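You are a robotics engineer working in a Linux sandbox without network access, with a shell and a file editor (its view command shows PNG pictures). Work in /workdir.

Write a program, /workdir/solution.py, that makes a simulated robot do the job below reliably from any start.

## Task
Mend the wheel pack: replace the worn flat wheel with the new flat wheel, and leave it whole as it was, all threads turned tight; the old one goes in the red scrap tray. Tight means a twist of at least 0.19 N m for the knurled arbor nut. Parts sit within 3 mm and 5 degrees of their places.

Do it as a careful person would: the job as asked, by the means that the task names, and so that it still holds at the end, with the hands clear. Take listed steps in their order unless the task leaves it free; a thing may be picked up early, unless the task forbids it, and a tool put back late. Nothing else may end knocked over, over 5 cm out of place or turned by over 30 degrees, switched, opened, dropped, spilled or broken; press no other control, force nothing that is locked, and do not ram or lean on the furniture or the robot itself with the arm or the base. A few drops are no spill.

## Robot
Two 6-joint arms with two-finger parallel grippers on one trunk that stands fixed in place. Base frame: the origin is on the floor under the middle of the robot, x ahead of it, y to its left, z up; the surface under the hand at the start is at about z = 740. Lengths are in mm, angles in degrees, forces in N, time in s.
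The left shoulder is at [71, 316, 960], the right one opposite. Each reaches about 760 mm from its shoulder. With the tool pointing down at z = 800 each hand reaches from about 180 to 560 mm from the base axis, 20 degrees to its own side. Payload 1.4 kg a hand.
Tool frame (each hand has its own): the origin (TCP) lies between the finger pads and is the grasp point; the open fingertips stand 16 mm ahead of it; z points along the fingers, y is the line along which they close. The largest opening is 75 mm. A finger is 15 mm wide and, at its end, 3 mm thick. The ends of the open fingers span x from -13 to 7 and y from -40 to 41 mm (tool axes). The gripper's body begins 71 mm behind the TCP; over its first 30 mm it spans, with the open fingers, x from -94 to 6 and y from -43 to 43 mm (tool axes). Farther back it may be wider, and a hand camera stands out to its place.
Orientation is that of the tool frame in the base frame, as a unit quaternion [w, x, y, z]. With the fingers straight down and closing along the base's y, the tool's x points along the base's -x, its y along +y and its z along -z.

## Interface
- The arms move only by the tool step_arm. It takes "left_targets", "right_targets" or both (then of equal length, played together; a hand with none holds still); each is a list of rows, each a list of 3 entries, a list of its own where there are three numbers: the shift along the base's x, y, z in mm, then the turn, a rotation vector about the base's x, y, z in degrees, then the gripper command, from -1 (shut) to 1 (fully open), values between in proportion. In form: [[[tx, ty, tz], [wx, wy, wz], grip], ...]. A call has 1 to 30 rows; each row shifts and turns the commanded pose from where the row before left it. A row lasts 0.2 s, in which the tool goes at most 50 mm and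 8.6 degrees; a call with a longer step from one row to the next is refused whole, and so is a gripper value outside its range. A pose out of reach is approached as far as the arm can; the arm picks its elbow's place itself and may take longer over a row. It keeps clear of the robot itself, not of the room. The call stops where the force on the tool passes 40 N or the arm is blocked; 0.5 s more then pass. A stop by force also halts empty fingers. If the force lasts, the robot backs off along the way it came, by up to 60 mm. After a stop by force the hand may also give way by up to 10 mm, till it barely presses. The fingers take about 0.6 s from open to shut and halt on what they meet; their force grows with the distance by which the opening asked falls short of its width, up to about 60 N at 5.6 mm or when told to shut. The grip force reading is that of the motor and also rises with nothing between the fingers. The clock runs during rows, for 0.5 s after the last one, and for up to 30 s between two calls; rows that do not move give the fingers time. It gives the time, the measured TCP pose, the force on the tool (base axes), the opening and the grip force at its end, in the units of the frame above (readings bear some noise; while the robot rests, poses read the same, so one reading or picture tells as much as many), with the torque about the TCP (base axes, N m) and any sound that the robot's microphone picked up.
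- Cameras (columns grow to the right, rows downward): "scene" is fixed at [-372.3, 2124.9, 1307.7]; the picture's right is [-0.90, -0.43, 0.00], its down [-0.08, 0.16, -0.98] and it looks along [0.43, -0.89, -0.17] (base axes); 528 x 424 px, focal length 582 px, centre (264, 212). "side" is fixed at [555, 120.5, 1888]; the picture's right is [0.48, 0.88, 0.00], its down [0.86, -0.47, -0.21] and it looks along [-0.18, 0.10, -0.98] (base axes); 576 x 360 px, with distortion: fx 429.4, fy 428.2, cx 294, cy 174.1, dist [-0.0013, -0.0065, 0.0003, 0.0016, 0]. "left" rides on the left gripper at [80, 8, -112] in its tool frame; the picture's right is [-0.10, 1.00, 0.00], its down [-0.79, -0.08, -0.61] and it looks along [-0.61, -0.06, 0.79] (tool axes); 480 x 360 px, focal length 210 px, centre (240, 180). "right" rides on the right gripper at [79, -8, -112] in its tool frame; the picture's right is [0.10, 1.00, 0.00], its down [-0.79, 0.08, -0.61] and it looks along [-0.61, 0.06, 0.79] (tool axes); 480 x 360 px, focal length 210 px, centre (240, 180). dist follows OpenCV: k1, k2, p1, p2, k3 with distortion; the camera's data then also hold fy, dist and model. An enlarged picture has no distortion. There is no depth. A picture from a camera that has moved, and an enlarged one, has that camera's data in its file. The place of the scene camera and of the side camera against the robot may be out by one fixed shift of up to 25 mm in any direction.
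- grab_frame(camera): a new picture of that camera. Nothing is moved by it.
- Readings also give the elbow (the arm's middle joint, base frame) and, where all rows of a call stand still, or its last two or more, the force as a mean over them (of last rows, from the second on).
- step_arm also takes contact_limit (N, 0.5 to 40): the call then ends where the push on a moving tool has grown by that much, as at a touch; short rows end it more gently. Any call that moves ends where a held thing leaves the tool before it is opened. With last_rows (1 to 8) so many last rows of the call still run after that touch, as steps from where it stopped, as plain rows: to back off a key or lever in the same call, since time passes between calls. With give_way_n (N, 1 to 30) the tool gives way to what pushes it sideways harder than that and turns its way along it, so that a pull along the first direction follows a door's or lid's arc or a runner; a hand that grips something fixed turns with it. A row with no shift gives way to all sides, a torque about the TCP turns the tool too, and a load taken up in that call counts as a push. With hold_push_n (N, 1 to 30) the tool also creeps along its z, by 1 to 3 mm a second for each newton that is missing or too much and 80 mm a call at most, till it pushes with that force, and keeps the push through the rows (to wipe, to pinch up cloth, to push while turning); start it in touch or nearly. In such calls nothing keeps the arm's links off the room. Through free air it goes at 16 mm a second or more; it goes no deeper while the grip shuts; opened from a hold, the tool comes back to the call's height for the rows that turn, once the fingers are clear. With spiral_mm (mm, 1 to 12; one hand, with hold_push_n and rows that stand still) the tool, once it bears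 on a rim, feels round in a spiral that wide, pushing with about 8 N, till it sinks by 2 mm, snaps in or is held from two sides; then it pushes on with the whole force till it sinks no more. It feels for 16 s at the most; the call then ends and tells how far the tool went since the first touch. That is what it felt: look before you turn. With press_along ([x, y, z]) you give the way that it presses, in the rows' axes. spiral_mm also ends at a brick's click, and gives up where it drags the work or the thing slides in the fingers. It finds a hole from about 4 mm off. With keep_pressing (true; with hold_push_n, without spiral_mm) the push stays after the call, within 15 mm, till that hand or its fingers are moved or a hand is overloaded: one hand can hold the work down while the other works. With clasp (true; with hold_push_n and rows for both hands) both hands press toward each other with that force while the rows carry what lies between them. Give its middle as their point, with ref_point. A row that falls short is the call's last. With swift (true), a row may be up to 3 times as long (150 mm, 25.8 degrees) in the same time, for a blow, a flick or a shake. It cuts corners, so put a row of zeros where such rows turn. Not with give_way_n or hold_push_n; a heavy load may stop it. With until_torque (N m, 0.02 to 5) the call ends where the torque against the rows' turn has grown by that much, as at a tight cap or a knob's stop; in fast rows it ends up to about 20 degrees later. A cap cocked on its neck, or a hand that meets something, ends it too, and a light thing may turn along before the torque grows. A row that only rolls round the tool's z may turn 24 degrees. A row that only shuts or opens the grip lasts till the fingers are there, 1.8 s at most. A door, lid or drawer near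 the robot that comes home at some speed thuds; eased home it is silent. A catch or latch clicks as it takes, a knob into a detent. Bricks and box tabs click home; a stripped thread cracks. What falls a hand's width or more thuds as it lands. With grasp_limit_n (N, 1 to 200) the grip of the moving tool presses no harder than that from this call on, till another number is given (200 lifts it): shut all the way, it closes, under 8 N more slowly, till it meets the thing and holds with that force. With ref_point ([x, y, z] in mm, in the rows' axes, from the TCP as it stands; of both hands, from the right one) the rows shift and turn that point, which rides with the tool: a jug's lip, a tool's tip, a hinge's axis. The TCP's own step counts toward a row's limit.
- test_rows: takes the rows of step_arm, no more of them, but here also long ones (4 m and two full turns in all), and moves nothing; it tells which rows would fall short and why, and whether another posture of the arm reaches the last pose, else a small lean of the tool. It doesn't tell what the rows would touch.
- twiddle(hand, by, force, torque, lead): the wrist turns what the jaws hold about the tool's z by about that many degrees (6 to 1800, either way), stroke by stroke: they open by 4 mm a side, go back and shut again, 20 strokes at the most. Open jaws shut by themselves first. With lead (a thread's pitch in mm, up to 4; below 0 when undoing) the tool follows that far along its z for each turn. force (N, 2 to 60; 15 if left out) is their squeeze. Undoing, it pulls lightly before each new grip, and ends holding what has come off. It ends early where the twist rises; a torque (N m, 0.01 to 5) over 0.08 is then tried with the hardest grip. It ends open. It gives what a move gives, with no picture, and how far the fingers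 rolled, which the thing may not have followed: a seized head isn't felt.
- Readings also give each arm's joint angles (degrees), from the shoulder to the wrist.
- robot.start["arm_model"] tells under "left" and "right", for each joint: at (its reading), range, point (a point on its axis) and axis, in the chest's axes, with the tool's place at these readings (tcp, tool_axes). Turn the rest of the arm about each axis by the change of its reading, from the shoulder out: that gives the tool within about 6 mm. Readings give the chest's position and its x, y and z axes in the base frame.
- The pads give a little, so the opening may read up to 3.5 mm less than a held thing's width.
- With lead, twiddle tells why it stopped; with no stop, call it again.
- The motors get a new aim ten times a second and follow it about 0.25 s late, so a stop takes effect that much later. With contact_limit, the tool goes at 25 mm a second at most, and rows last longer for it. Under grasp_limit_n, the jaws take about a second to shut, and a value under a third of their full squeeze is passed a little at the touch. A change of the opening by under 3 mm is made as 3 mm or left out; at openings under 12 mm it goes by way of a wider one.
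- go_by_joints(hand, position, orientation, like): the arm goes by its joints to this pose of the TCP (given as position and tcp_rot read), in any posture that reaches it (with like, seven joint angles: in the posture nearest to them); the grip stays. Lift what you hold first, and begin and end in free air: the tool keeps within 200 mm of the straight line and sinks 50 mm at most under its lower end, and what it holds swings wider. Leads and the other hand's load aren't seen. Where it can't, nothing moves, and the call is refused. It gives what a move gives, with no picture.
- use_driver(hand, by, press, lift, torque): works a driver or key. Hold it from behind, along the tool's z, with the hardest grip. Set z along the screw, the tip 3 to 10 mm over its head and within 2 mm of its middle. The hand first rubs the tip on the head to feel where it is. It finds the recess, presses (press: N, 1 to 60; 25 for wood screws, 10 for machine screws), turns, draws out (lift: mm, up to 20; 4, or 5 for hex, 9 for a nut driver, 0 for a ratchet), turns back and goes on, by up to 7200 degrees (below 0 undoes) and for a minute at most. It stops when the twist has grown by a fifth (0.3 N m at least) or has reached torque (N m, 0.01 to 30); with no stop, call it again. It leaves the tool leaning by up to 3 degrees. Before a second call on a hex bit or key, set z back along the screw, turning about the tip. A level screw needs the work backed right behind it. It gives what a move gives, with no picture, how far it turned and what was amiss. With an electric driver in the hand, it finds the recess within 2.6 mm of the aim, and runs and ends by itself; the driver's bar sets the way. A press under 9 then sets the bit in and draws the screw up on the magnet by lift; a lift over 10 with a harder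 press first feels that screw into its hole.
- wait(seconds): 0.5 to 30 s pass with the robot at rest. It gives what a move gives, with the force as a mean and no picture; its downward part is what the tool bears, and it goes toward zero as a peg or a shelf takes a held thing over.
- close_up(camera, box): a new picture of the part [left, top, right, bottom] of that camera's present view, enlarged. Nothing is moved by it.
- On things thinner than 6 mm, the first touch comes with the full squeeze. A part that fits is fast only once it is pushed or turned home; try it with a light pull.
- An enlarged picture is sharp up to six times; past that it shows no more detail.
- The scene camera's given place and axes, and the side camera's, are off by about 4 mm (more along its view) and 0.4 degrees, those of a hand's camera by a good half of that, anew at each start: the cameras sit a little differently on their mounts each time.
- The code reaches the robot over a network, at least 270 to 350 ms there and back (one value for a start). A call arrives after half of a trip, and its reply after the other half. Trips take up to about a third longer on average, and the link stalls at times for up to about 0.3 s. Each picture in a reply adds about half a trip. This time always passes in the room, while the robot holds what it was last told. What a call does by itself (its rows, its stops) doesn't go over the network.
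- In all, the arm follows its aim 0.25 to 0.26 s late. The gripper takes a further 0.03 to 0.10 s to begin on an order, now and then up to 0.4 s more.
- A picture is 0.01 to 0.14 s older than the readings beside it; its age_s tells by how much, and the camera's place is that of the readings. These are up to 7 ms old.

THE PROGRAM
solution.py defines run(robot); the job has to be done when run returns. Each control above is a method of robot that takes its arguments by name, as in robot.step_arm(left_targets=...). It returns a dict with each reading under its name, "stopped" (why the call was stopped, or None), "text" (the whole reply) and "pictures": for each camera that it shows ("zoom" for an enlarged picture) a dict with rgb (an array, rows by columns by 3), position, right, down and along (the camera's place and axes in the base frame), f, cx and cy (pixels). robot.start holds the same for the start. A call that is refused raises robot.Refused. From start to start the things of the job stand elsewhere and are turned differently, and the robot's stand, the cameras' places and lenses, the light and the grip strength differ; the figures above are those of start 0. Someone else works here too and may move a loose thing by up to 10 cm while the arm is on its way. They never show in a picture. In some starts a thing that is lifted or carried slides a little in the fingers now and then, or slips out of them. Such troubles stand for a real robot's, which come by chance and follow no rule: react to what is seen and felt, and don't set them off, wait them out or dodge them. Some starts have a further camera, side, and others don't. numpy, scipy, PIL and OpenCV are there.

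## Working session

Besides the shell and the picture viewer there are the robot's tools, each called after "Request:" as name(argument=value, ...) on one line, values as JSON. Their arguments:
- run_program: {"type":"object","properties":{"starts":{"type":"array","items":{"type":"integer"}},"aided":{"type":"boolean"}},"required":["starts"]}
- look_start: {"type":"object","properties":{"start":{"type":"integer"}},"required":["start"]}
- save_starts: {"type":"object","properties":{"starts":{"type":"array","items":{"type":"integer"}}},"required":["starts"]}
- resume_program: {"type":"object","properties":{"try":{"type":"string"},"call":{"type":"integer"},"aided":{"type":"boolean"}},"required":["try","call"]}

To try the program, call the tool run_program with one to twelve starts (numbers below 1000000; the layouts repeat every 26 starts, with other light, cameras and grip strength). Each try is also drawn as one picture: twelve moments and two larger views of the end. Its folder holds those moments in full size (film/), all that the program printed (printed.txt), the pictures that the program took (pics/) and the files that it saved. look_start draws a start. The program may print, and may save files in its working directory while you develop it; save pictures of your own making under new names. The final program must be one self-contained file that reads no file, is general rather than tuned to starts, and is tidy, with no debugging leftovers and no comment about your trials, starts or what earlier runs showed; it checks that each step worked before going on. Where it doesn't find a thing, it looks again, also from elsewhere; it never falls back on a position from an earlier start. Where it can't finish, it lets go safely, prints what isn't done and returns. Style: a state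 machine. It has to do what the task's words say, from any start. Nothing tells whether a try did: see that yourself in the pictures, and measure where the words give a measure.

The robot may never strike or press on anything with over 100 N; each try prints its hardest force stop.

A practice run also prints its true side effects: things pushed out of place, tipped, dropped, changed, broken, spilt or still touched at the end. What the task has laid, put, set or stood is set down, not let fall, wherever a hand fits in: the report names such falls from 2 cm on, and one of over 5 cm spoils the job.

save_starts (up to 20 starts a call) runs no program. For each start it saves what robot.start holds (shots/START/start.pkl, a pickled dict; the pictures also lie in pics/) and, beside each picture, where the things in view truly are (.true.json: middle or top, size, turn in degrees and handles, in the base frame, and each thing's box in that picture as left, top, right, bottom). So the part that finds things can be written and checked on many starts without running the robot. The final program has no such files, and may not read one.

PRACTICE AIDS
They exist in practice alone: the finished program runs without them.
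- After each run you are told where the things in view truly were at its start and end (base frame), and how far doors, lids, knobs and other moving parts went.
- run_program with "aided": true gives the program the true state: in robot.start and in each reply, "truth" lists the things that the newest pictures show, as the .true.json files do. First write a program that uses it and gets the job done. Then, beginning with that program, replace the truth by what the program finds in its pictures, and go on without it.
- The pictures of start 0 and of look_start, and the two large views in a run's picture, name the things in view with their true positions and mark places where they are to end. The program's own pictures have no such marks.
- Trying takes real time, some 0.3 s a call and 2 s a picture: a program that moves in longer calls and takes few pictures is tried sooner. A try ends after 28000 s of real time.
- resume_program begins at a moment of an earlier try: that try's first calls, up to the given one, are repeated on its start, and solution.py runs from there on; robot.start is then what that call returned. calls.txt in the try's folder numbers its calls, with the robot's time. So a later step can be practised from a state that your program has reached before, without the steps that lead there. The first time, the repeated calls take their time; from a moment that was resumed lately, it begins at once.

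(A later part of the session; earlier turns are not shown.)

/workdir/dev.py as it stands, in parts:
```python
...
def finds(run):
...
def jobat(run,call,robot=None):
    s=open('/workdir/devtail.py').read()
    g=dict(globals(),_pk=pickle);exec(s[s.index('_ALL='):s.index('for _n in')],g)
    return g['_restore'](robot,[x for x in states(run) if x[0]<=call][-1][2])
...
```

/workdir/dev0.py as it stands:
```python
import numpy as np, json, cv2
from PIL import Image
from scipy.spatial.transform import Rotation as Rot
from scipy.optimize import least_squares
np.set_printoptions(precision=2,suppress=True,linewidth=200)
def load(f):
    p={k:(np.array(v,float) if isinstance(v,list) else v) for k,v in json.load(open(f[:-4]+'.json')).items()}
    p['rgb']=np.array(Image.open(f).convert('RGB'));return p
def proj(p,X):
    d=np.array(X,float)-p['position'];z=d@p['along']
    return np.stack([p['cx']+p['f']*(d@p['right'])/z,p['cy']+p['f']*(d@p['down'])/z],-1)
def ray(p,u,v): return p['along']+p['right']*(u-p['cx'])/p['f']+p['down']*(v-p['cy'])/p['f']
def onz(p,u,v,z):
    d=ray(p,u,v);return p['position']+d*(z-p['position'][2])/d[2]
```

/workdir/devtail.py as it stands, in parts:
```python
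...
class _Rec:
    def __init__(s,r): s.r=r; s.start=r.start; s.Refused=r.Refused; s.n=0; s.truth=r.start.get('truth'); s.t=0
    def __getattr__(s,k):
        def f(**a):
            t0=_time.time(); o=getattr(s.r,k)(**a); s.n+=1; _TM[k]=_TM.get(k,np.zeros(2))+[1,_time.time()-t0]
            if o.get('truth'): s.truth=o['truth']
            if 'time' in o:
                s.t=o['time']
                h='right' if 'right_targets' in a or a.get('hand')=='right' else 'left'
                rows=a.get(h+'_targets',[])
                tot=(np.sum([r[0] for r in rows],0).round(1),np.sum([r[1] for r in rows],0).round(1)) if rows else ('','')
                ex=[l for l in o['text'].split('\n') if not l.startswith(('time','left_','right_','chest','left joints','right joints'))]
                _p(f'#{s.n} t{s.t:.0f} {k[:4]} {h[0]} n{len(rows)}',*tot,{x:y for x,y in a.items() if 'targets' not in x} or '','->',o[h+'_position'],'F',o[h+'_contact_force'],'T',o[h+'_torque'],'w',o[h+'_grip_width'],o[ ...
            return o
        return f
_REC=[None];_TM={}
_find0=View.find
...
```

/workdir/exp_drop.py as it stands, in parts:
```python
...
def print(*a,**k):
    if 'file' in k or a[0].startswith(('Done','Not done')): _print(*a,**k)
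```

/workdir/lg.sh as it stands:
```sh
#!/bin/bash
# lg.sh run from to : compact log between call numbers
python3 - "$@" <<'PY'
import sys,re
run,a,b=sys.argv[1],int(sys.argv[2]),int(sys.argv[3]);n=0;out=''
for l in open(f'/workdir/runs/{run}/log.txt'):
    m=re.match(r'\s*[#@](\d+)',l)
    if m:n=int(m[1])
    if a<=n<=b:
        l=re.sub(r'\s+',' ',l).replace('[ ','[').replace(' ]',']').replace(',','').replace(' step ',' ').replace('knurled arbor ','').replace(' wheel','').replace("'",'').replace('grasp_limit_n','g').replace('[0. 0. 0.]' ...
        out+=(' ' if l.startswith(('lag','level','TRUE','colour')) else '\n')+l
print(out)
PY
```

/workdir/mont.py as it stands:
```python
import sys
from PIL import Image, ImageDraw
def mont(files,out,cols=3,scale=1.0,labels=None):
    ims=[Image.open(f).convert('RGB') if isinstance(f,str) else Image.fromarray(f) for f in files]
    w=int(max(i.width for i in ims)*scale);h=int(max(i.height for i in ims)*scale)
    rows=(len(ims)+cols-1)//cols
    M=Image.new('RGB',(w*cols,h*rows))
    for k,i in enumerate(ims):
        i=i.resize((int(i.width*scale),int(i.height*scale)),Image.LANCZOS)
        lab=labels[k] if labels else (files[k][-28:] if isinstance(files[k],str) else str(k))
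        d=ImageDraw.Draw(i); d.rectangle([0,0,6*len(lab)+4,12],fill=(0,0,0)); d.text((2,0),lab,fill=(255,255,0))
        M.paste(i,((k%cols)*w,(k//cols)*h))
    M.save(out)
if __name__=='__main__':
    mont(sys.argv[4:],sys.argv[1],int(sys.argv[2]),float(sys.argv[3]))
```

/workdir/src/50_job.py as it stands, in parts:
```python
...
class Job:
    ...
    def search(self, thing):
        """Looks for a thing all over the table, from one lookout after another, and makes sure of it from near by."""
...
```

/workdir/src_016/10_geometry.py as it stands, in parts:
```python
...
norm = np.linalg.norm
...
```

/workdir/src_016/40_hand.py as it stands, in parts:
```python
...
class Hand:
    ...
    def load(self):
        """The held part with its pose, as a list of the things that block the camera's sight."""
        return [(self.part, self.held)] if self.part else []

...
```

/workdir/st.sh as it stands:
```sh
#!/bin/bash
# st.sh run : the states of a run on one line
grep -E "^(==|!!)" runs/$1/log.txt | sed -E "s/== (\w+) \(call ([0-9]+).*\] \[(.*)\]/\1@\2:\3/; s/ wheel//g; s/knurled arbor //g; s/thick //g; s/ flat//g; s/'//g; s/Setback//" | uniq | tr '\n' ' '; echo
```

Request:
run_program(starts=[130,131,133,134,136,138,140,141,142,145,148,150], aided=true)

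```text
start 130: the program ran to its end; ended at 915 s after 583 calls; force stops 0; side effects: none; picture: runs/018_start130/film.png
truly, at the start (base frame, mm): new flat wheel middle [456.0, 25.0, 750.0], turned -39.0 degrees; bevel wheel middle [503.0, 415.0, 814.0], turned -90.0 degrees; dish wheel middle [503.0, 415.0, 841.0], turned -90.0 degrees; knurled arbor nut middle [503.0, 415.0, 857.0], turned -90.0 degrees; worn flat wheel middle [503.0, 415.0, 794.0], turned -90.0 degrees; red scrap tray top [463.0, -155.0, 744.0], turned -90.0 degrees; red scrap tray middle [463.0, -155.0, 751.0], turned -90.0 degrees
truly, at the end (base frame, mm): new flat wheel middle [456.0, 25.0, 750.0], turned -39.0 degrees; bevel wheel middle [503.0, 415.0, 814.0], turned -90.0 degrees; thick spacer middle [503.0, 415.0, 828.0], turned -90.0 degrees; dish wheel middle [357.0, 496.0, 748.0], turned -131.0 degrees; knurled arbor nut middle [372.0, 423.0, 748.0], turned -69.0 degrees; worn flat wheel middle [503.0, 415.0, 794.0], turned -90.0 degrees; red scrap tray top [463.0, -155.0, 744.0], turned -90.0 degrees; desk code reader middle [453.0, 155.0, 769.0], turned -80.0 degrees; red scrap tray middle [463.0, -155.0, 751.0], turned -90.0 degrees
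Not done: the new flat wheel isn't on the arbor; the dish wheel isn't on the arbor; the knurled arbor nut isn't on the arbor; the nut hasn't been tightened; the worn wheel isn't in the scrap tray; the last check is missing.

start 131: the program ran to its end; ended at 1216 s after 730 calls; force stops 0; side effects: wp worn was dropped, not set down; worn flat wheel was let fall 7 cm into its place; picture: runs/018_start131/film.png
truly, at the start (base frame, mm): new flat wheel middle [678.0, -112.0, 750.0], turned -5.0 degrees; bevel wheel middle [553.0, 315.0, 814.0], turned -90.0 degrees; thick spacer middle [553.0, 315.0, 828.0], turned -90.0 degrees; dish wheel middle [553.0, 315.0, 841.0], turned -90.0 degrees; knurled arbor nut middle [553.0, 315.0, 857.0], turned -90.0 degrees; worn flat wheel middle [553.0, 315.0, 794.0], turned -90.0 degrees; red scrap tray top [513.0, -255.0, 744.0], turned -90.0 degrees; desk code reader middle [503.0, 55.0, 769.0], turned -80.0 degrees; red scrap tray middle [513.0, -255.0, 751.0], turned -90.0 degrees
truly, at the end (base frame, mm): new flat wheel middle [553.0, 315.0, 794.0], turned 36.0 degrees; bevel wheel middle [553.0, 314.0, 814.0], turned -89.0 degrees; thick spacer middle [553.0, 314.0, 828.0], turned -90.0 degrees; dish wheel middle [553.0, 314.0, 841.0], turned -104.0 degrees; knurled arbor nut middle [553.0, 315.0, 857.0], turned -78.0 degrees; worn flat wheel middle [489.0, -261.0, 754.0], turned -172.0 degrees; red scrap tray top [511.0, -254.0, 744.0], turned -90.0 degrees; red scrap tray middle [511.0, -254.0, 751.0], turned -90.0 degrees; desk code reader middle [503.0, 55.0, 769.0], turned -80.0 degrees
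Not done: the worn wheel isn't in the scrap tray; the last check is missing.

start 133: the program ran to its end; ended at 917 s after 572 calls; force stops 0; side effects: none; picture: runs/018_start133/film.png
truly, at the start (base frame, mm): new flat wheel middle [579.0, 95.0, 750.0], turned 120.0 degrees; bevel wheel middle [553.0, 215.0, 814.0], turned -90.0 degrees; thick spacer middle [553.0, 215.0, 828.0], turned -90.0 degrees; dish wheel middle [553.0, 215.0, 841.0], turned -90.0 degrees; knurled arbor nut middle [553.0, 215.0, 857.0], turned -90.0 degrees; worn flat wheel middle [553.0, 215.0, 794.0], turned -90.0 degrees; red scrap tray top [521.0, -277.0, 744.0], turned -21.0 degrees; desk code reader middle [503.0, -45.0, 769.0], turned -80.0 degrees; red scrap tray middle [521.0, -277.0, 751.0], turned -21.0 degrees
truly, at the end (base frame, mm): new flat wheel middle [553.0, 215.0, 794.0], turned 133.0 degrees; bevel wheel middle [553.0, 215.0, 814.0], turned -88.0 degrees; thick spacer middle [553.0, 215.0, 828.0], turned -15.0 degrees; dish wheel middle [553.0, 215.0, 841.0], turned -90.0 degrees; knurled arbor nut middle [553.0, 215.0, 857.0], turned -113.0 degrees; worn flat wheel middle [522.0, -278.0, 754.0], turned -155.0 degrees; red scrap tray top [521.0, -277.0, 744.0], turned -21.0 degrees; red scrap tray middle [521.0, -277.0, 751.0], turned -21.0 degrees; desk code reader middle [503.0, -45.0, 769.0], turned -80.0 degrees
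Done: the pack is mended, its nut read 0.80 N m, and the worn wheel is in the tray.

start 134: the program ran to its end; ended at 1322 s after 997 calls; force stops 0; side effects: none; picture: runs/018_start134/film.png
truly, at the start (base frame, mm): new flat wheel middle [484.0, -94.0, 750.0], turned -114.0 degrees; bevel wheel middle [553.0, 315.0, 814.0], turned -90.0 degrees; thick spacer middle [553.0, 315.0, 828.0], turned -90.0 degrees; dish wheel middle [553.0, 315.0, 841.0], turned -90.0 degrees; knurled arbor nut middle [553.0, 315.0, 857.0], turned -90.0 degrees; worn flat wheel middle [553.0, 315.0, 794.0], turned -90.0 degrees; red scrap tray top [513.0, -255.0, 744.0], turned -90.0 degrees; red scrap tray middle [513.0, -255.0, 751.0], turned -90.0 degrees; desk code reader middle [503.0, 55.0, 769.0], turned -80.0 degrees
truly, at the end (base frame, mm): thin spacer middle [553.0, 315.0, 780.0], turned -90.0 degrees; new flat wheel middle [484.0, -94.0, 750.0], turned -114.0 degrees; bevel wheel middle [582.0, 453.0, 749.0], turned -75.0 degrees; thick spacer middle [407.0, 329.0, 745.0], turned -87.0 degrees; dish wheel middle [486.0, 515.0, 748.0], turned -65.0 degrees; knurled arbor nut middle [440.0, 420.0, 748.0], turned -119.0 degrees; worn flat wheel middle [484.0, 6.0, 790.0], turned -88.0 degrees; red scrap tray top [513.0, -255.0, 744.0], turned -90.0 degrees; red scrap tray middle [513.0, -255.0, 751.0], turned -90.0 degrees; desk code reader middle [507.0, 59.0, 769.0], turned -80.0 degrees
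Not done: the new flat wheel isn't on the arbor; the bevel wheel isn't on the arbor; the thick spacer isn't on the arbor; the dish wheel isn't on the arbor; the knurled arbor nut isn't on the arbor; the nut hasn't been tightened; the worn wheel isn't in the scrap tray; the last check is missing.

start 136: the program ran to its end; ended at 1004 s after 579 calls; force stops 0; side effects: none; picture: runs/018_start136/film.png
truly, at the start (base frame, mm): new flat wheel middle [477.0, 81.0, 750.0], turned 166.0 degrees; bevel wheel middle [553.0, 215.0, 814.0], turned -90.0 degrees; thick spacer middle [553.0, 215.0, 828.0], turned -90.0 degrees; dish wheel middle [553.0, 215.0, 841.0], turned -90.0 degrees; knurled arbor nut middle [553.0, 215.0, 857.0], turned -90.0 degrees; worn flat wheel middle [553.0, 215.0, 794.0], turned -90.0 degrees; red scrap tray top [470.0, -184.0, 744.0], turned 88.0 degrees; red scrap tray middle [470.0, -184.0, 751.0], turned 88.0 degrees; desk code reader middle [503.0, -45.0, 769.0], turned -80.0 degrees
truly, at the end (base frame, mm): new flat wheel middle [553.0, 215.0, 794.0], turned -180.0 degrees; bevel wheel middle [553.0, 215.0, 814.0], turned -93.0 degrees; thick spacer middle [553.0, 215.0, 828.0], turned -88.0 degrees; dish wheel middle [553.0, 215.0, 841.0], turned -86.0 degrees; knurled arbor nut middle [553.0, 215.0, 857.0], turned -53.0 degrees; worn flat wheel middle [472.0, -187.0, 754.0], turned -147.0 degrees; red scrap tray top [470.0, -184.0, 744.0], turned 88.0 degrees; red scrap tray middle [470.0, -184.0, 751.0], turned 88.0 degrees; desk code reader middle [503.0, -45.0, 769.0], turned -80.0 degrees
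Done: the pack is mended, its nut read 0.73 N m, and the worn wheel is in the tray.

start 138: the program ran to its end; ended at 1017 s after 609 calls; force stops 0; side effects: none; picture: runs/018_start138/film.png
truly, at the start (base frame, mm): new flat wheel middle [398.0, -139.0, 750.0], turned 9.0 degrees; bevel wheel middle [553.0, 215.0, 814.0], turned -90.0 degrees; thick spacer middle [553.0, 215.0, 828.0], turned -90.0 degrees; dish wheel middle [553.0, 215.0, 841.0], turned -90.0 degrees; knurled arbor nut middle [553.0, 215.0, 857.0], turned -90.0 degrees; worn flat wheel middle [553.0, 215.0, 794.0], turned -90.0 degrees; red scrap tray top [564.0, -223.0, 744.0], turned -10.0 degrees; desk code reader middle [503.0, -45.0, 769.0], turned -80.0 degrees; red scrap tray middle [564.0, -223.0, 751.0], turned -10.0 degrees
truly, at the end (base frame, mm): new flat wheel middle [553.0, 215.0, 794.0], turned 53.0 degrees; bevel wheel middle [553.0, 214.0, 814.0], turned -89.0 degrees; thick spacer middle [553.0, 214.0, 828.0], turned 18.0 degrees; dish wheel middle [553.0, 214.0, 841.0], turned -53.0 degrees; knurled arbor nut middle [553.0, 215.0, 857.0], turned -34.0 degrees; worn flat wheel middle [565.0, -228.0, 754.0], turned -153.0 degrees; red scrap tray top [564.0, -223.0, 744.0], turned -10.0 degrees; red scrap tray middle [564.0, -223.0, 751.0], turned -10.0 degrees; desk code reader middle [503.0, -45.0, 769.0], turned -80.0 degrees
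Done: the pack is mended, its nut read 0.60 N m, and the worn wheel is in the tray.

start 140: the program ran to its end; ended at 809 s after 517 calls; force stops 0; side effects: worn flat wheel was let fall 3 cm into its place; picture: runs/018_start140/film.png
truly, at the start (base frame, mm): new flat wheel middle [492.0, 276.0, 750.0], turned 81.0 degrees; bevel wheel middle [453.0, 415.0, 814.0], turned -90.0 degrees; dish wheel middle [453.0, 415.0, 841.0], turned -90.0 degrees; knurled arbor nut middle [453.0, 415.0, 857.0], turned -90.0 degrees; worn flat wheel middle [453.0, 415.0, 794.0], turned -90.0 degrees; red scrap tray top [413.0, -155.0, 744.0], turned -90.0 degrees; red scrap tray middle [413.0, -155.0, 751.0], turned -90.0 degrees
truly, at the end (base frame, mm): 
Not done: the knurled arbor nut isn't on the arbor; the nut hasn't been tightened; the worn wheel isn't in the scrap tray; the last check is missing.

start 141: the program did not end by itself; ended at 11561 s after 7040 calls; force stops 0; side effects: wp nut is still touched; picture: runs/018_start141/film.png
truly, at the start (base frame, mm): new flat wheel middle [626.0, 68.0, 750.0], turned -171.0 degrees; bevel wheel middle [553.0, 265.0, 814.0], turned -90.0 degrees; thick spacer middle [553.0, 265.0, 828.0], turned -90.0 degrees; dish wheel middle [553.0, 265.0, 841.0], turned -90.0 degrees; knurled arbor nut middle [553.0, 265.0, 857.0], turned -90.0 degrees; worn flat wheel middle [553.0, 265.0, 794.0], turned -90.0 degrees; red scrap tray top [513.0, -305.0, 744.0], turned -90.0 degrees; desk code reader middle [503.0, 5.0, 769.0], turned -80.0 degrees; red scrap tray middle [513.0, -305.0, 751.0], turned -90.0 degrees
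truly, at the end (base frame, mm): new flat wheel middle [553.0, 265.0, 794.0], turned 62.0 degrees; bevel wheel middle [553.0, 265.0, 814.0], turned 108.0 degrees; thick spacer middle [553.0, 265.0, 828.0], turned -70.0 degrees; dish wheel middle [553.0, 265.0, 841.0], turned 24.0 degrees; knurled arbor nut middle [553.0, 265.0, 857.0], turned 73.0 degrees; worn flat wheel middle [517.0, -305.0, 754.0], turned -165.0 degrees; red scrap tray top [513.0, -305.0, 744.0], turned -90.0 degrees; desk code reader middle [503.0, 5.0, 769.0], turned -80.0 degrees; wheel pack leaflet middle [845.0, 144.0, 873.0], turned -96.0 degrees; red scrap tray middle [513.0, -305.0, 751.0], turned -90.0 degrees

start 142: the program ran to its end; ended at 1635 s after 1030 calls; force stops 0; side effects: none; picture: runs/018_start142/film.png
truly, at the start (base frame, mm): new flat wheel middle [367.0, 15.0, 750.0], turned 15.0 degrees; bevel wheel middle [453.0, 415.0, 814.0], turned -90.0 degrees; thick spacer middle [453.0, 415.0, 828.0], turned -90.0 degrees; dish wheel middle [453.0, 415.0, 841.0], turned -90.0 degrees; knurled arbor nut middle [453.0, 415.0, 857.0], turned -90.0 degrees; worn flat wheel middle [453.0, 415.0, 794.0], turned -90.0 degrees; red scrap tray top [413.0, -155.0, 744.0], turned -90.0 degrees; red scrap tray middle [413.0, -155.0, 751.0], turned -90.0 degrees; desk code reader middle [403.0, 155.0, 769.0], turned -80.0 degrees
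truly, at the end (base frame, mm): thin spacer middle [453.0, 415.0, 780.0], turned -90.0 degrees; new flat wheel middle [371.0, 242.0, 751.0], turned -86.0 degrees; bevel wheel middle [470.0, 267.0, 749.0], turned -109.0 degrees; thick spacer middle [345.0, 522.0, 745.0], turned -68.0 degrees; dish wheel middle [441.0, 573.0, 748.0], turned -78.0 degrees; knurled arbor nut middle [331.0, 426.0, 748.0], turned -14.0 degrees; worn flat wheel middle [415.0, -157.0, 754.0], turned -150.0 degrees; red scrap tray top [413.0, -155.0, 744.0], turned -90.0 degrees; desk code reader middle [404.0, 147.0, 769.0], turned -76.0 degrees; red scrap tray middle [413.0, -155.0, 751.0], turned -90.0 degrees
Not done: the new flat wheel isn't on the arbor; the bevel wheel isn't on the arbor; the thick spacer isn't on the arbor; the dish wheel isn't on the arbor; the knurled arbor nut isn't on the arbor; the nut hasn't been tightened; the last check is missing.

start 145: the program ran to its end; ended at 8463 s after 5229 calls; force stops 0; side effects: none; picture: runs/018_start145/film.png
truly, at the start (base frame, mm): new flat wheel middle [665.0, -72.0, 750.0], turned -14.0 degrees; bevel wheel middle [553.0, 315.0, 814.0], turned -90.0 degrees; thick spacer middle [553.0, 315.0, 828.0], turned -90.0 degrees; dish wheel middle [553.0, 315.0, 841.0], turned -90.0 degrees; knurled arbor nut middle [553.0, 315.0, 857.0], turned -90.0 degrees; worn flat wheel middle [553.0, 315.0, 794.0], turned -90.0 degrees; red scrap tray top [513.0, -255.0, 744.0], turned -90.0 degrees; red scrap tray middle [513.0, -255.0, 751.0], turned -90.0 degrees; desk code reader middle [503.0, 55.0, 769.0], turned -80.0 degrees
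truly, at the end (base frame, mm): new flat wheel middle [552.0, 315.0, 794.0], turned -38.0 degrees; bevel wheel middle [553.0, 315.0, 814.0], turned -142.0 degrees; thick spacer middle [553.0, 315.0, 828.0], turned 177.0 degrees; dish wheel middle [553.0, 315.0, 841.0], turned 121.0 degrees; knurled arbor nut middle [553.0, 315.0, 857.0], turned -179.0 degrees; worn flat wheel middle [514.0, -258.0, 754.0], turned -168.0 degrees; red scrap tray top [513.0, -255.0, 744.0], turned -90.0 degrees; red scrap tray middle [513.0, -255.0, 751.0], turned -90.0 degrees; desk code reader middle [503.0, 55.0, 769.0], turned -80.0 degrees
Not done: the nut hasn't been tightened; the last check is missing.

start 148: the program ran to its end; ended at 892 s after 508 calls; force stops 0; side effects: none; picture: runs/018_start148/film.png
truly, at the start (base frame, mm): new flat wheel middle [317.0, 12.0, 750.0], turned -157.0 degrees; bevel wheel middle [453.0, 415.0, 814.0], turned -90.0 degrees; thick spacer middle [453.0, 415.0, 828.0], turned -90.0 degrees; dish wheel middle [453.0, 415.0, 841.0], turned -90.0 degrees; knurled arbor nut middle [453.0, 415.0, 857.0], turned -90.0 degrees; worn flat wheel middle [453.0, 415.0, 794.0], turned -90.0 degrees; red scrap tray top [413.0, -155.0, 744.0], turned -90.0 degrees; red scrap tray middle [413.0, -155.0, 751.0], turned -90.0 degrees
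truly, at the end (base frame, mm): new flat wheel middle [453.0, 415.0, 794.0], turned -92.0 degrees; bevel wheel middle [452.0, 415.0, 814.0], turned -90.0 degrees; thick spacer middle [453.0, 415.0, 828.0], turned -89.0 degrees; dish wheel middle [453.0, 415.0, 841.0], turned -85.0 degrees; knurled arbor nut middle [453.0, 415.0, 857.0], turned -51.0 degrees; worn flat wheel middle [414.0, -156.0, 754.0], turned -158.0 degrees; red scrap tray top [413.0, -155.0, 744.0], turned -90.0 degrees; desk code reader middle [403.0, 155.0, 769.0], turned -80.0 degrees; red scrap tray middle [413.0, -155.0, 751.0], turned -90.0 degrees
Done: the pack is mended, its nut read 0.69 N m, and the worn wheel is in the tray.

start 150: the program ran to its end; ended at 1208 s after 800 calls; force stops 0; side effects: wp nut on the floor; picture: runs/018_start150/film.png
truly, at the start (base frame, mm): new flat wheel middle [634.0, -71.0, 750.0], turned 72.0 degrees; bevel wheel middle [553.0, 215.0, 814.0], turned -90.0 degrees; dish wheel middle [553.0, 215.0, 841.0], turned -90.0 degrees; knurled arbor nut middle [553.0, 215.0, 857.0], turned -90.0 degrees; worn flat wheel middle [553.0, 215.0, 794.0], turned -90.0 degrees; red scrap tray top [547.0, -256.0, 744.0], turned 1.0 degrees; desk code reader middle [503.0, -45.0, 769.0], turned -80.0 degrees; red scrap tray middle [547.0, -256.0, 751.0], turned 1.0 degrees
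truly, at the end (base frame, mm): new flat wheel middle [553.0, 215.0, 794.0], turned 104.0 degrees; bevel wheel middle [553.0, 215.0, 814.0], turned -90.0 degrees; thick spacer middle [553.0, 215.0, 828.0], turned 87.0 degrees; dish wheel middle [553.0, 214.0, 841.0], turned -89.0 degrees; knurled arbor nut middle [6.0, 1249.0, 19.0], turned 38.0 degrees; worn flat wheel middle [548.0, -255.0, 754.0], turned -151.0 degrees; red scrap tray top [547.0, -256.0, 744.0], turned 1.0 degrees; red scrap tray middle [547.0, -256.0, 751.0], turned 1.0 degrees; desk code reader middle [503.0, -45.0, 769.0], turned -80.0 degrees
Not done: the knurled arbor nut isn't on the arbor; the nut hasn't been tightened; the last check is missing.
```

```bash
cd /workdir; for r in 130 131 133 134 136 138 140 141 142 145 148 150; do echo -n "$r:$(grep -c ^DROP runs/018_start$r/log.txt) "; done; echo; for r in 141 145; do ./st.sh 018_start$r | cut -c1-3000 | sed 's/.*\(.\{1700\}\)$/\1/'; done
```

```text
130:1 131:4 133:4 134:2 136:2 138:6 140:3 141:2 142:2 145:3 148:1 150:5 
8: !!  tighten ("the nut doesnt get tight") recover@1345: screw_on@1348: tighten@1356: !!  tighten ("the nut doesnt get tight") recover@1493: screw_on@1496: tighten@1504: !!  tighten ("the nut doesnt get tight") recover@1641: screw_on@1644: tighten@1652: !!  tighten ("the nut doesnt get tight") recover@1789: screw_on@1792: tighten@1800: !!  tighten ("the nut doesnt get tight") recover@1936: screw_on@1939: tighten@1947: !!  tighten ("the nut doesnt get tight") recover@2084: screw_on@2087: tighten@2095: !!  tighten ("the nut doesnt get tight") recover@2233: screw_on@2236: tighten@2244: !!  tighten ("the nut doesnt get tight") recover@2381: screw_on@2384: tighten@2392: !!  tighten ("the nut doesnt get tight") recover@2528: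 screw_on@2531: tighten@2539: !!  tighten ("the nut doesnt get tight") recover@2676: screw_on@2679: tighten@2687: !!  tighten ("the nut doesnt get tight") recover@2824: screw_on@2827: tighten@2835: !!  tighten ("the nut doesnt get tight") recover@2972: screw_on@2975: tighten@2983: !!  tighten ("the nut doesnt get tight") recover@3119: screw_on@3122: tighten@3130: !!  tighten ("the nut doesnt get tight") recover@3264: screw_on@3267: tighten@3275: !!  tighten ("the nut doesnt get tight") recover@3411: screw_on@3414: tighten@3422: !!  tighten ("the nut doesnt get tight") recover@3560: screw_on@3563: tighten@3571: !!  tighten ("the nut doesnt get tight") recover@3707: screw_on@3710: tighten@3718: !!  tighten ("the nut doesnt get tight") recover@3855: screw_on@3858: tighten@3866: !!  tighten ("the nut doesnt get tight") recover@4002: screw_on@4005: tighten@4013: !!  tighten ("the nut doesnt get tight") recover@4146: screw_on@4149: tighten@4157: !!  tighten ("the
he left hand) recover@575:nut trace@577: unscrew@579: !!  unscrew ("the nut doesnt come off") recover@734: screw_on@735: tighten@743: !!  tighten ("the nut doesnt get tight") recover@847: screw_on@850: tighten@858: !!  tighten ("the nut doesnt get tight") recover@965: screw_on@968: tighten@976: !!  tighten ("the nut doesnt get tight") recover@1080: screw_on@1083: tighten@1091: !!  tighten ("the nut doesnt get tight") recover@1197: screw_on@1200: tighten@1208: !!  tighten ("the nut doesnt get tight") recover@1314: screw_on@1317: tighten@1325: !!  tighten ("the nut doesnt get tight") recover@1433: screw_on@1436: tighten@1444: !!  tighten ("the nut doesnt get tight") recover@1550: screw_on@1553: tighten@1561: !!  tighten ("the nut doesnt get tight") recover@1667: screw_on@1670: tighten@1678: !!  tighten ("the nut doesnt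 get tight") recover@1783: screw_on@1786: tighten@1794: !!  tighten ("the nut doesnt get tight") recover@1900: screw_on@1903: tighten@1911: !!  tighten ("the nut doesnt get tight") recover@2018: screw_on@2021: tighten@2029: !!  tighten ("the nut doesnt get tight") recover@2137: screw_on@2140: tighten@2148: !!  tighten ("the nut doesnt get tight") recover@2255: screw_on@2258: tighten@2266: !!  tighten ("the nut doesnt get tight") recover@2373: screw_on@2376: tighten@2384: !!  tighten ("the nut doesnt get tight") recover@2489: screw_on@2492: tighten@2500: !!  tighten ("the nut doesnt get tight") recover@2603: screw_on@2606: tighten@2614: !!  tighten ("the nut doesnt get tight") recover@2717: screw_on@2720: tighten@2728: !!  tighten ("the nut doesnt get tight") recover@2831: screw_on@2834: tighten@2842: !!  tighten ("the nut doesnt get tight") recover@2945: screw
```

```bash
cd /workdir && python3 - <<'E'
s=open('devtail.py').read()
s=s.replace("""        def f(**a):
""","""        def f(**a):
            s.m+=1
            if s.m>_CAP[0]: raise RuntimeError('dev cap')
""").replace("s.n=0; s.truth","s.n=0; s.m=0; s.truth").replace("_REC=[None];","_CAP=[1000];_REC=[None];")
open('devtail.py','w').write(s)
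E
for r in 141; do ./st.sh 018_start$r | cut -c1-1300 | sed 's/.*\(.\{600\}\)$/\1/'; done; ./lg.sh 018_start145 574 600 | cut -c1-220 | sed 's/ T \[.*\] w/ w/'
```

```text
 start_thread@494:nut !!  start_thread ("the nuts thread didnt take") recover@496:nut slip_on@497:nut !!  slip_on (the nut slipped out of the left hand) recover@498:nut trace@500: unscrew@502: !!  unscrew ("the nut doesnt come off") recover@612: screw_on@613: tighten@621: !!  tighten ("the nut doesnt get tight") recover@758: screw_on@761: tighten@769: !!  tighten ("the nut doesnt get tight") recover@905: screw_on@908: tighten@916: !!  tighten ("the nut doesnt get tight") recover@1050: screw_on@1053: tighten@1061: !!  tighten ("the nut doesnt get tight") recover@1197: screw_on@1200: tighten@120

#574 t906 l n3 [0.5 -0.7 16.4] 0 -> [552.8 315.2 891.8] F [-2.5 0.2 -3.8] w 36.7 52.6 lag [-0.5 -1. -1.8] [0.09 0.08 0.02]
== slip_on (call 574 cpu 89) [new flat bevel thick spacer dish] [nut]
DROP nut 4
#575 t908 l n7 [-0.9 -1.7 -1.3] [1.7 0.4 30.] -> [552.7 314.6 891.4] F [-0.3 0.6 -0.9] w 0.0 35.9 lag [0.3 0.1 -0.9] [-0.01 -0.12 0.11]
!! slip_on Setback(the nut slipped out of the left hand)
== recover (call 575 cpu 89) [new flat bevel thick spacer dish] [nut]
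#576 t909 l n1 [0.3 0.1 -0.9] [0. -0.1 0.1] -> [552.6 314.6 891.0] F [3.3 0.5 0.5] w 0.0 36.7 lag [-0.1 0. -0.4] [-0.01 -0.02 0.01]
#577 t911 l n2 0 0 -> [552.8 315.1 891.4] F [2.3 0.3 0.5] w 55.6 0.0 lag [0.1 0.5 -0.] [0.07 -0.27 -0.07]
== trace (call 577 cpu 89) [new flat bevel thick spacer dish] []
#578 t913 l n6 [-2.1 -0.2 11.1] [1.7 3.9 24.9] -> [550.4 314.3 902.0] F [3.7 0.5 0.6] w 55.6 0.0 lag [-0.2 -0.1 -0.5] [0.21 -0.3 0.01]
@579 find pack span 8 s=0.81 at [555.39 307.43 740.7] d [1.74 -1.47 0.7] rot [-0.04 -0.34 -0.28] colour dark 12 12 level 108.8 TRUE nut [553.0 315.0 857.0] 76.0 180 [849.0 865.0]
== unscrew (call 579 cpu 90) [new flat bevel thick spacer dish nut] []
#580 t915 l n3 [1.5 -1.3 0.6] [-0.1 2.6 -0.3] -> [551.7 313.4 904.0] F [4.1 1.4 1.7] w 55.6 0.0 lag [-0.4 0.3 0.9] [0.3 -0.37 0.18]
@581 find pack span 8 s=0.81 at [554.37 308.68 740.71] d [0.71 -0.21 0.71] rot [-0.09 0.03 0.02] colour dark 12 12 level 108.8 TRUE nut [553.0 315.0 857.0] 76.0 180 [849.0 865.0]
#582 t918 l n4 [0.8 0. -33.5] [-0.1 0.1 0.] -> [553.2 313.1 869.2] F [-12.9 0.3 -1.7] w 55.6 0.0 lag [0.3 0. -0.4] [0.4 -0.47 0.18]
@583 find pack span 8 s=0.77 at [553.34 309.46 739.89] d [-0.32 0.57 -0.11] rot [0.01 -0.05 0.04] colour dark 12 12 level 109.2 TRUE nut [553.0 315.0 857.0] 76.0 180 [849.0 865.0]
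#584 t921 l n6 [0.5 2.3 -0.7] [-3.4 -1. -59.8] {swift: True} -> [554.2 314.3 868.7] F [-11.8 -1.2 -1.5] w 61.6 0.1 lag [0.8 -1.1 -0.2] [0.09 -0.3 0.1]
@585 find pack span 8 s=0.79 at [555.45 308.59 740.81] d [1.8 -0.3 0.81] rot [-0.47 -0.21 0.45] colour dark 12 12 level 108.0 TRUE nut [553.0 315.0 857.0] 76.0 180 [849.0 865.0]
#586 t923 l n1 [1.4 0.8 -1.4] [-0.5 -0.2 0.5] -> [555.9 315.5 867.7] F [-0.4 -0.6 0.4] w 61.6 0.0 lag [1.1 -0.7 0.2] [0.43 -0.5 0.1]
#587 t924 l n2 0 0 {g: 50.0} -> [556.0 315.7 867.6] F [-0.7 -0.1 0.8] w 36.1 53.4 lag [1.2 -0.5 0.1] [-0.12 -0.32 0.06]
#588 t928 l n15 [-0. -3.6 0.5] [6.5 2.8 119.8] -> [554.9 313.7 868.9] F [-4.6 1.1 -0.3] w 36.1 53.0 lag [0.1 1.1 0.9] [0.59 0.53 -0.23]
#589 t931 l n10 [0. 3.6 0.] [-6.5 -2.8 -119.8] {swift: True} -> [555.3 315.4 868.1] F [-13.0 -0.5 -1.0] w 62.2 0.1 lag [0.5 -0.8 0.1] [0.24 -0.36 -0.02]
@590 find pack span 8 s=0.78 at [553.43 308.83 739.58] d [-0.22 -0.07 -0.42] rot [0.04 -0.07 -0.02] colour dark 12 12 level 108.4 TRUE nut [553.0 315.0 857.0] -164.0 180 [849.0 865.0]
#591 t933 l n1 [-0.4 -0.2 -0.5] [0.1 -0.1 0.] -> [555.3 315.4 868.2] F [-0.1 -0.4 0.4] w 62.2 0.0 lag [0.9 -0.6 0.7] [0.07 -0.37 -0.06]
#592 t935 l n2 0 0 {g: 50.0} -> [555.3 315.6 867.2] F [0.3 -1.0 1.8] w 36.2 52.8 lag [0.9 -0.4 -0.3] [0.24 -0.34 -0.16]
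#593 t939 l n15 [0.1 -3.6 0.5] [6.3 2.8 119.8] -> [554.1 312.9 867.9] F [11.1 0.2 3.7] w 36.2 53.0 lag [-0.4 0.5 -0.1] [0.31 0.28 -0.1]
#594 t942 l n10 [-0.1 3.6 0.] [-6.4 -2.8 -119.8] {swift: True} -> [554.3 316.1 868.7] F [9.4 0.1 0.9] w 62.2 0.2 lag [-0.1 0.1 0.7] [0.24 -0.39 0.26]
@595 find pack span 8 s=0.78 at [553.88 309.4 740.07] d [0.22 0.5 0.07] rot [0.02 -0.04 0.08] colour dark 12 12 level 108.6 TRUE nut [553.0 315.0 857.0] -44.0 180 [849.0 865.0]
#596 t944 l n1 [0.1 0.4 -0.3] [0.1 0. 0.] -> [554.6 315.6 868.2] F [0.5 -0.5 -0.5] w 62.2 0.1 lag [0.1 -0.8 0.5] [0.04 -0.35 0.09]
#597 t946 l n2 0 0 {g: 50.0} -> [555.2 315.8 868.0] F [3.5 -0.6 1.5] w 36.2 53.2 lag [0.7 -0.6 0.3] [0.25 -0.47 0.02]
#598 t950 l n16 [0.1 -3.5 0.5] [6.2 2.7 119.8] -> [554.4 313.0 868.2] F [-12.1 0.0 -0.5] w 36.2 52.9 lag [-0.2 0.1 -0.] [0.27 0.59 -0.22]
#599 t953 l n10 [-0.1 3.5 0.] [-6.3 -2.7 -119.8] {swift: True} -> [554.5 316.3 867.6] F [11.6 0.1 0.6] w 62.3 0.1 lag [0. -0.1 -0.6] [0.02 -0.45 0.11]
@600 find pack span 8 s=0.77 at [553.4 308.9 740.25] d [-0.26 0.01 0.25] rot [-0.03 -0.04 0.03] colour dark 12 12 level 108.6 TRUE nut [553.0 315.0 857.0] 76.0 180 [849.0 865.0]
```

```bash
cd /workdir && cat > land.py <<'E'
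from dev import *
import re,os
np.set_printoptions(precision=0)
for run in [r for r in sorted(os.listdir('runs')) if r[:3] in sys.argv[1:]]:
    if not os.path.exists(f'runs/{run}/log.txt'):continue
    L=open(f'runs/{run}/log.txt').read().split('\n');F=None
    for i,l in enumerate(L):
        if l.startswith('!!') and 'slipped' in l:
            if F is None:
                F=[];f=open(f'runs/{run}/finds.pkl','rb')
                while True:
                    try:r=pickle.load(f)
                    except Exception:break
                    if r['n']>1100:break
                    F.append((r['n'],r['truth'] or []))
                st=[t['centre'] for n,T in F for t in T if t['name']=='bevel wheel' and 'centre' in t][0]
            p=[x for x in L[:i] if x.startswith('#')][-1];nm=re.search('the (.*) slipped',l)[1]
            m=re.match(r'#(\d+) t(\d+) .*-> (\[.*?\])',p);n=int(m[1]);P=np.array(eval(m[3]))
            t=[(k,t) for k,T in F if k>n+2 for t in T if t['name']==nm and 'centre' in t][:1]
            print(run[9:],n,l.split()[1],nm[:9],'TEST' if any(x.startswith('DROP') for x in L[i-4:i]) else 'nat','from arbor',round(norm(P[:2]-st[:2])),'z',round(P[2]-770),*([t[0][0],'moved',np.array(t[0][1]['centre'][:2])-P[:2],'z',t[0][1]['centre'][2],'tilt',t[0][1]['tilt']] if t else []))
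E
python3 land.py 016 017 018
```

```text
13 238 pick_up new flat  nat from arbor 420 z 36 244 moved [2. 7.] z 750.0 tilt 0
13 275 pick_up new flat  nat from arbor 337 z 36 280 moved [2. 6.] z 750.0 tilt 0
16 226 scrap worn flat nat from arbor 386 z 95 230 moved [-13.  32.] z 762.0 tilt 14
17 112 set_down knurled a nat from arbor 70 z 132 116 moved [19. 59.] z 748.0 tilt 0
107 395 pick_up dish whee nat from arbor 307 z 35 400 moved [  2. -11.] z 748.0 tilt 0
111 257 pick_up new flat  nat from arbor 430 z 37 263 moved [3. 8.] z 750.0 tilt 0
127 162 set_down thick spa nat from arbor 104 z 71 166 moved [-32. -27.] z 745.0 tilt 180
130 140 set_down dish whee TEST from arbor 108 z 106 144 moved [-73.   1.] z 748.0 tilt 180
131 234 scrap worn flat TEST from arbor 579 z 59 238 moved [ 2. -1.] z 754.0 tilt 0
131 378 slip_on dish whee TEST from arbor 170 z 27 383 moved [-9. 24.] z 748.0 tilt 0
131 395 slip_on dish whee TEST from arbor 98 z 105 399 moved [-2. 54.] z 748.0 tilt 0
131 446 slip_on knurled a TEST from arbor 144 z 25 451 moved [-11.  10.] z 748.0 tilt 0
133 177 set_down thick spa TEST from arbor 152 z 37 182 moved [  4. -16.] z 745.0 tilt 0
133 216 set_down worn flat TEST from arbor 220 z 92 220 moved [12. 27.] z 750.0 tilt 0
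133 341 slip_on thick spa TEST from arbor 84 z 114 345 moved [-1.  9.] z 745.0 tilt 0
133 390 slip_on dish whee TEST from arbor 196 z 36 395 moved [-8. 20.] z 748.0 tilt 0
134 212 set_down worn flat TEST from arbor 202 z 86 216 moved [10. 23.] z 750.0 tilt 0
134 232 scrap worn flat TEST from arbor 330 z 86 236 moved [13. 10.] z 790.0 tilt 66
136 311 slip_on bevel whe TEST from arbor 56 z 132 315 moved [-36.  28.] z 758.0 tilt 12
136 367 slip_on thick spa TEST from arbor 121 z 77 371 moved [1. 6.] z 745.0 tilt 0
138 151 set_down dish whee TEST from arbor 101 z 108 155 moved [ -0. -16.] z 757.0 tilt 18
138 191 set_down thick spa TEST from arbor 119 z 77 195 moved [  5. -17.] z 745.0 tilt 0
138 254 scrap worn flat TEST from arbor 361 z 78 258 moved [-1.  2.] z 769.0 tilt 10
138 372 slip_on thick spa TEST from arbor 95 z 78 376 moved [2. 7.] z 745.0 tilt 0
138 390 slip_on thick spa TEST from arbor 41 z 123 394 moved [  5. 121.] z 745.0 tilt 180
138 410 slip_on thick spa TEST from arbor 42 z 124 414 moved [ 13. 135.] z 745.0 tilt 180
140 116 set_down knurled a TEST from arbor 73 z 128 120 moved [-7. -6.] z 748.0 tilt 180
140 228 scrap worn flat TEST from arbor 475 z 36 232 moved [-8. 31.] z 750.0 tilt 0
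140 250 scrap worn flat TEST from arbor 587 z 36 254 moved [-2.  1.] z 754.0 tilt 0
141 421 slip_on knurled a TEST from arbor 81 z 124 425 moved [-51.  15.] z 748.0 tilt 180
141 498 slip_on knurled a TEST from arbor 5 z 131 502 moved [1. 5.] z 857.0 tilt 180
142 138 set_down dish whee TEST from arbor 106 z 93 142 moved [ 0. 53.] z 748.0 tilt 0
142 249 slip_on new flat  TEST from arbor 25 z 134 253 moved [ -75. -149.] z 751.0 tilt 180
145 283 set_down new flat  TEST from arbor 353 z 82 287 moved [26. -6.] z 750.0 tilt 0
145 486 slip_on knurled a TEST from arbor 3 z 124 490 moved [-71.  79.] z 748.0 tilt 180
145 575 slip_on knurled a TEST from arbor 0 z 121 579 moved [0. 0.] z 857.0 tilt 180
148 179 set_down bevel whe TEST from arbor 111 z 109 183 moved [-5.  3.] z 757.0 tilt 10
150 172 set_down thick spa TEST from arbor 79 z 122 180 moved [-24. 106.] z 745.0 tilt 180
150 214 set_down worn flat TEST from arbor 23 z 134 218 moved [18. 14.] z 794.0 tilt 0
150 299 slip_on new flat  TEST from arbor 193 z 31 304 moved [ -8. -18.] z 750.0 tilt 0
150 415 slip_on dish whee TEST from arbor 148 z 49 419 moved [-3. 10.] z 748.0 tilt 0
150 461 slip_on knurled a TEST from arbor 3 z 126 465 moved [-544. 1036.] z 19.0 tilt 90
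```

```bash
cd /workdir && for r in 131 140 134; do ./st.sh 018_start$r | sed 's/.*\(scrap@2[35][0-9]:worn !!\)/\1/; s/slip_on.*tighten/.../' | cut -c1-560; done; ./lg.sh 018_start140 254 254 | cut -c1-200; ./lg.sh 018_start131 238 238 | cut -c1-200;  grep -h -m1 -A3 "== pick_up.*dish wheel'\] " runs/018_start133/log.txt | cut -c1-60;  rm -f v/a.png; cat > t.py <<'E'
from dev import *
ims=[];lab=[]
def fs(run):
    f=open(f'runs/{run}/finds.pkl','rb')
    while True:
        try:r=pickle.load(f)
        except Exception:break
        if r['n']>700:break
        yield r
for run,nm in (('018_start141','knurled arbor nut'),('018_start138','thick spacer')):
    got={}
    for r in fs(run):
        if r['shape'].get('name')==nm and r['s']>.6 and r['k']['span'] in(10,6):
            t=[t for t in r['truth'] if t['name']==nm and 'centre' in t][0];got[t['tilt'],r['k']['span']]=r
    for k in sorted(got): ims.append(cv2.imdecode(got[k]['png'],1));lab.append(f"{k} {got[k]['n']} {got[k]['s']:.2f}")
mont(ims,'v/a.png',4,1,lab)
J=jobat('018_start133',100);print(J.hands[0].arm.limits.T)
E
python3 t.py
```

```text
scrap@233:worn !!  scrap (the worn slipped out of the right hand) recover@234:worn trace@236: pick_up@238: set_down@249:new pick_up@259: ...@549: pick_up@554: !!  pick_up (the worn is out of reach) recover@554: survey@555: pick_up@583: !!  pick_up (the worn is out of reach) recover@583: survey@583: pick_up@607: !!  pick_up (the worn is out of reach) recover@607: survey@607: pick_up@630: !!  pick_up (the worn is out of reach) recover@630: survey@630: pick_up@657: !!  pick_up (the worn is out of reach) recover@657: survey@657: pick_up@680: !!  pick_up (the
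survey@0: unscrew@44: set_down@115:nut !!  set_down (the nut slipped out of the left hand) recover@116:nut trace@118: pull_off@124: set_down@135:dish pull_off@146: set_down@161:spacer pull_off@172: set_down@183:bevel pull_off@194: set_down@205:worn pick_up@215: scrap@227:worn !!  scrap (the worn slipped out of the right hand) recover@228:worn trace@230: pick_up@232: pick_up@238: scrap@249:worn !!  scrap (the worn slipped out of the right hand) recover@250:worn trace@252: pick_up@254: slip_on@266:new pick_up@294: slip_on@305:bevel pick_up@327: slip_on@338
scrap@231:worn !!  scrap (the worn slipped out of the right hand) recover@232:worn trace@234: survey@270: !!  survey (the worn is nowhere to be seen) recover@360: survey@360: !!  survey (the worn is nowhere to be seen) recover@450: survey@450: !!  survey (the worn is nowhere to be seen) recover@541: survey@541: !!  survey (the worn is nowhere to be seen) recover@632: survey@632: !!  survey (the worn is nowhere to be seen) recover@723: survey@723: !!  survey (the worn is nowhere to be seen) recover@814: survey@814: !!  survey (the worn is nowhere to be se

@254 find worn flat span 40 s=0.78 at [391.38 -184.95 740.74] d [-2.31 -9.09 -38.26] rot [0.22 0.67 -0.]
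@254 find worn flat span 8 s=0.78 at [391.39 -184.95 740.73] d [0. 0. -0.] rot [0. -0. 0.] colour dark 12 12
== pick_up (call 254 cpu 45) [] []

@238 find worn flat span 40 s=0.72 at [495.36 -272.62 744.68] d [7.01 -12.6 -50.04] rot [-3.19 -1.48 -0.]
@238 find worn flat span 8 s=0.72 at [495.37 -272.61 744.66] d [0.02 0. -0.02] rot [-0. -0.01 0.] colour dark 11 12
== pick_up (call 238 cpu 41) [] []
== pick_up (call 428, cpu 64) ['new flat wheel', 'bevel whee
#429 t658 step l n13 [-114.6  206.9  -46.3] [-3.3  3.7 27.3]
      lag [-2.1  0.3 -0.6] [ 0.13  0.24 -0.05]
  @430 find knurled arbor nut span 45 s=0.83 at [439.14 428.
[[-148.  -88.    0.    2.  -88.    2. -118.]
 [ 173.  118.    0.  175.   88.  178.  118.]]
```

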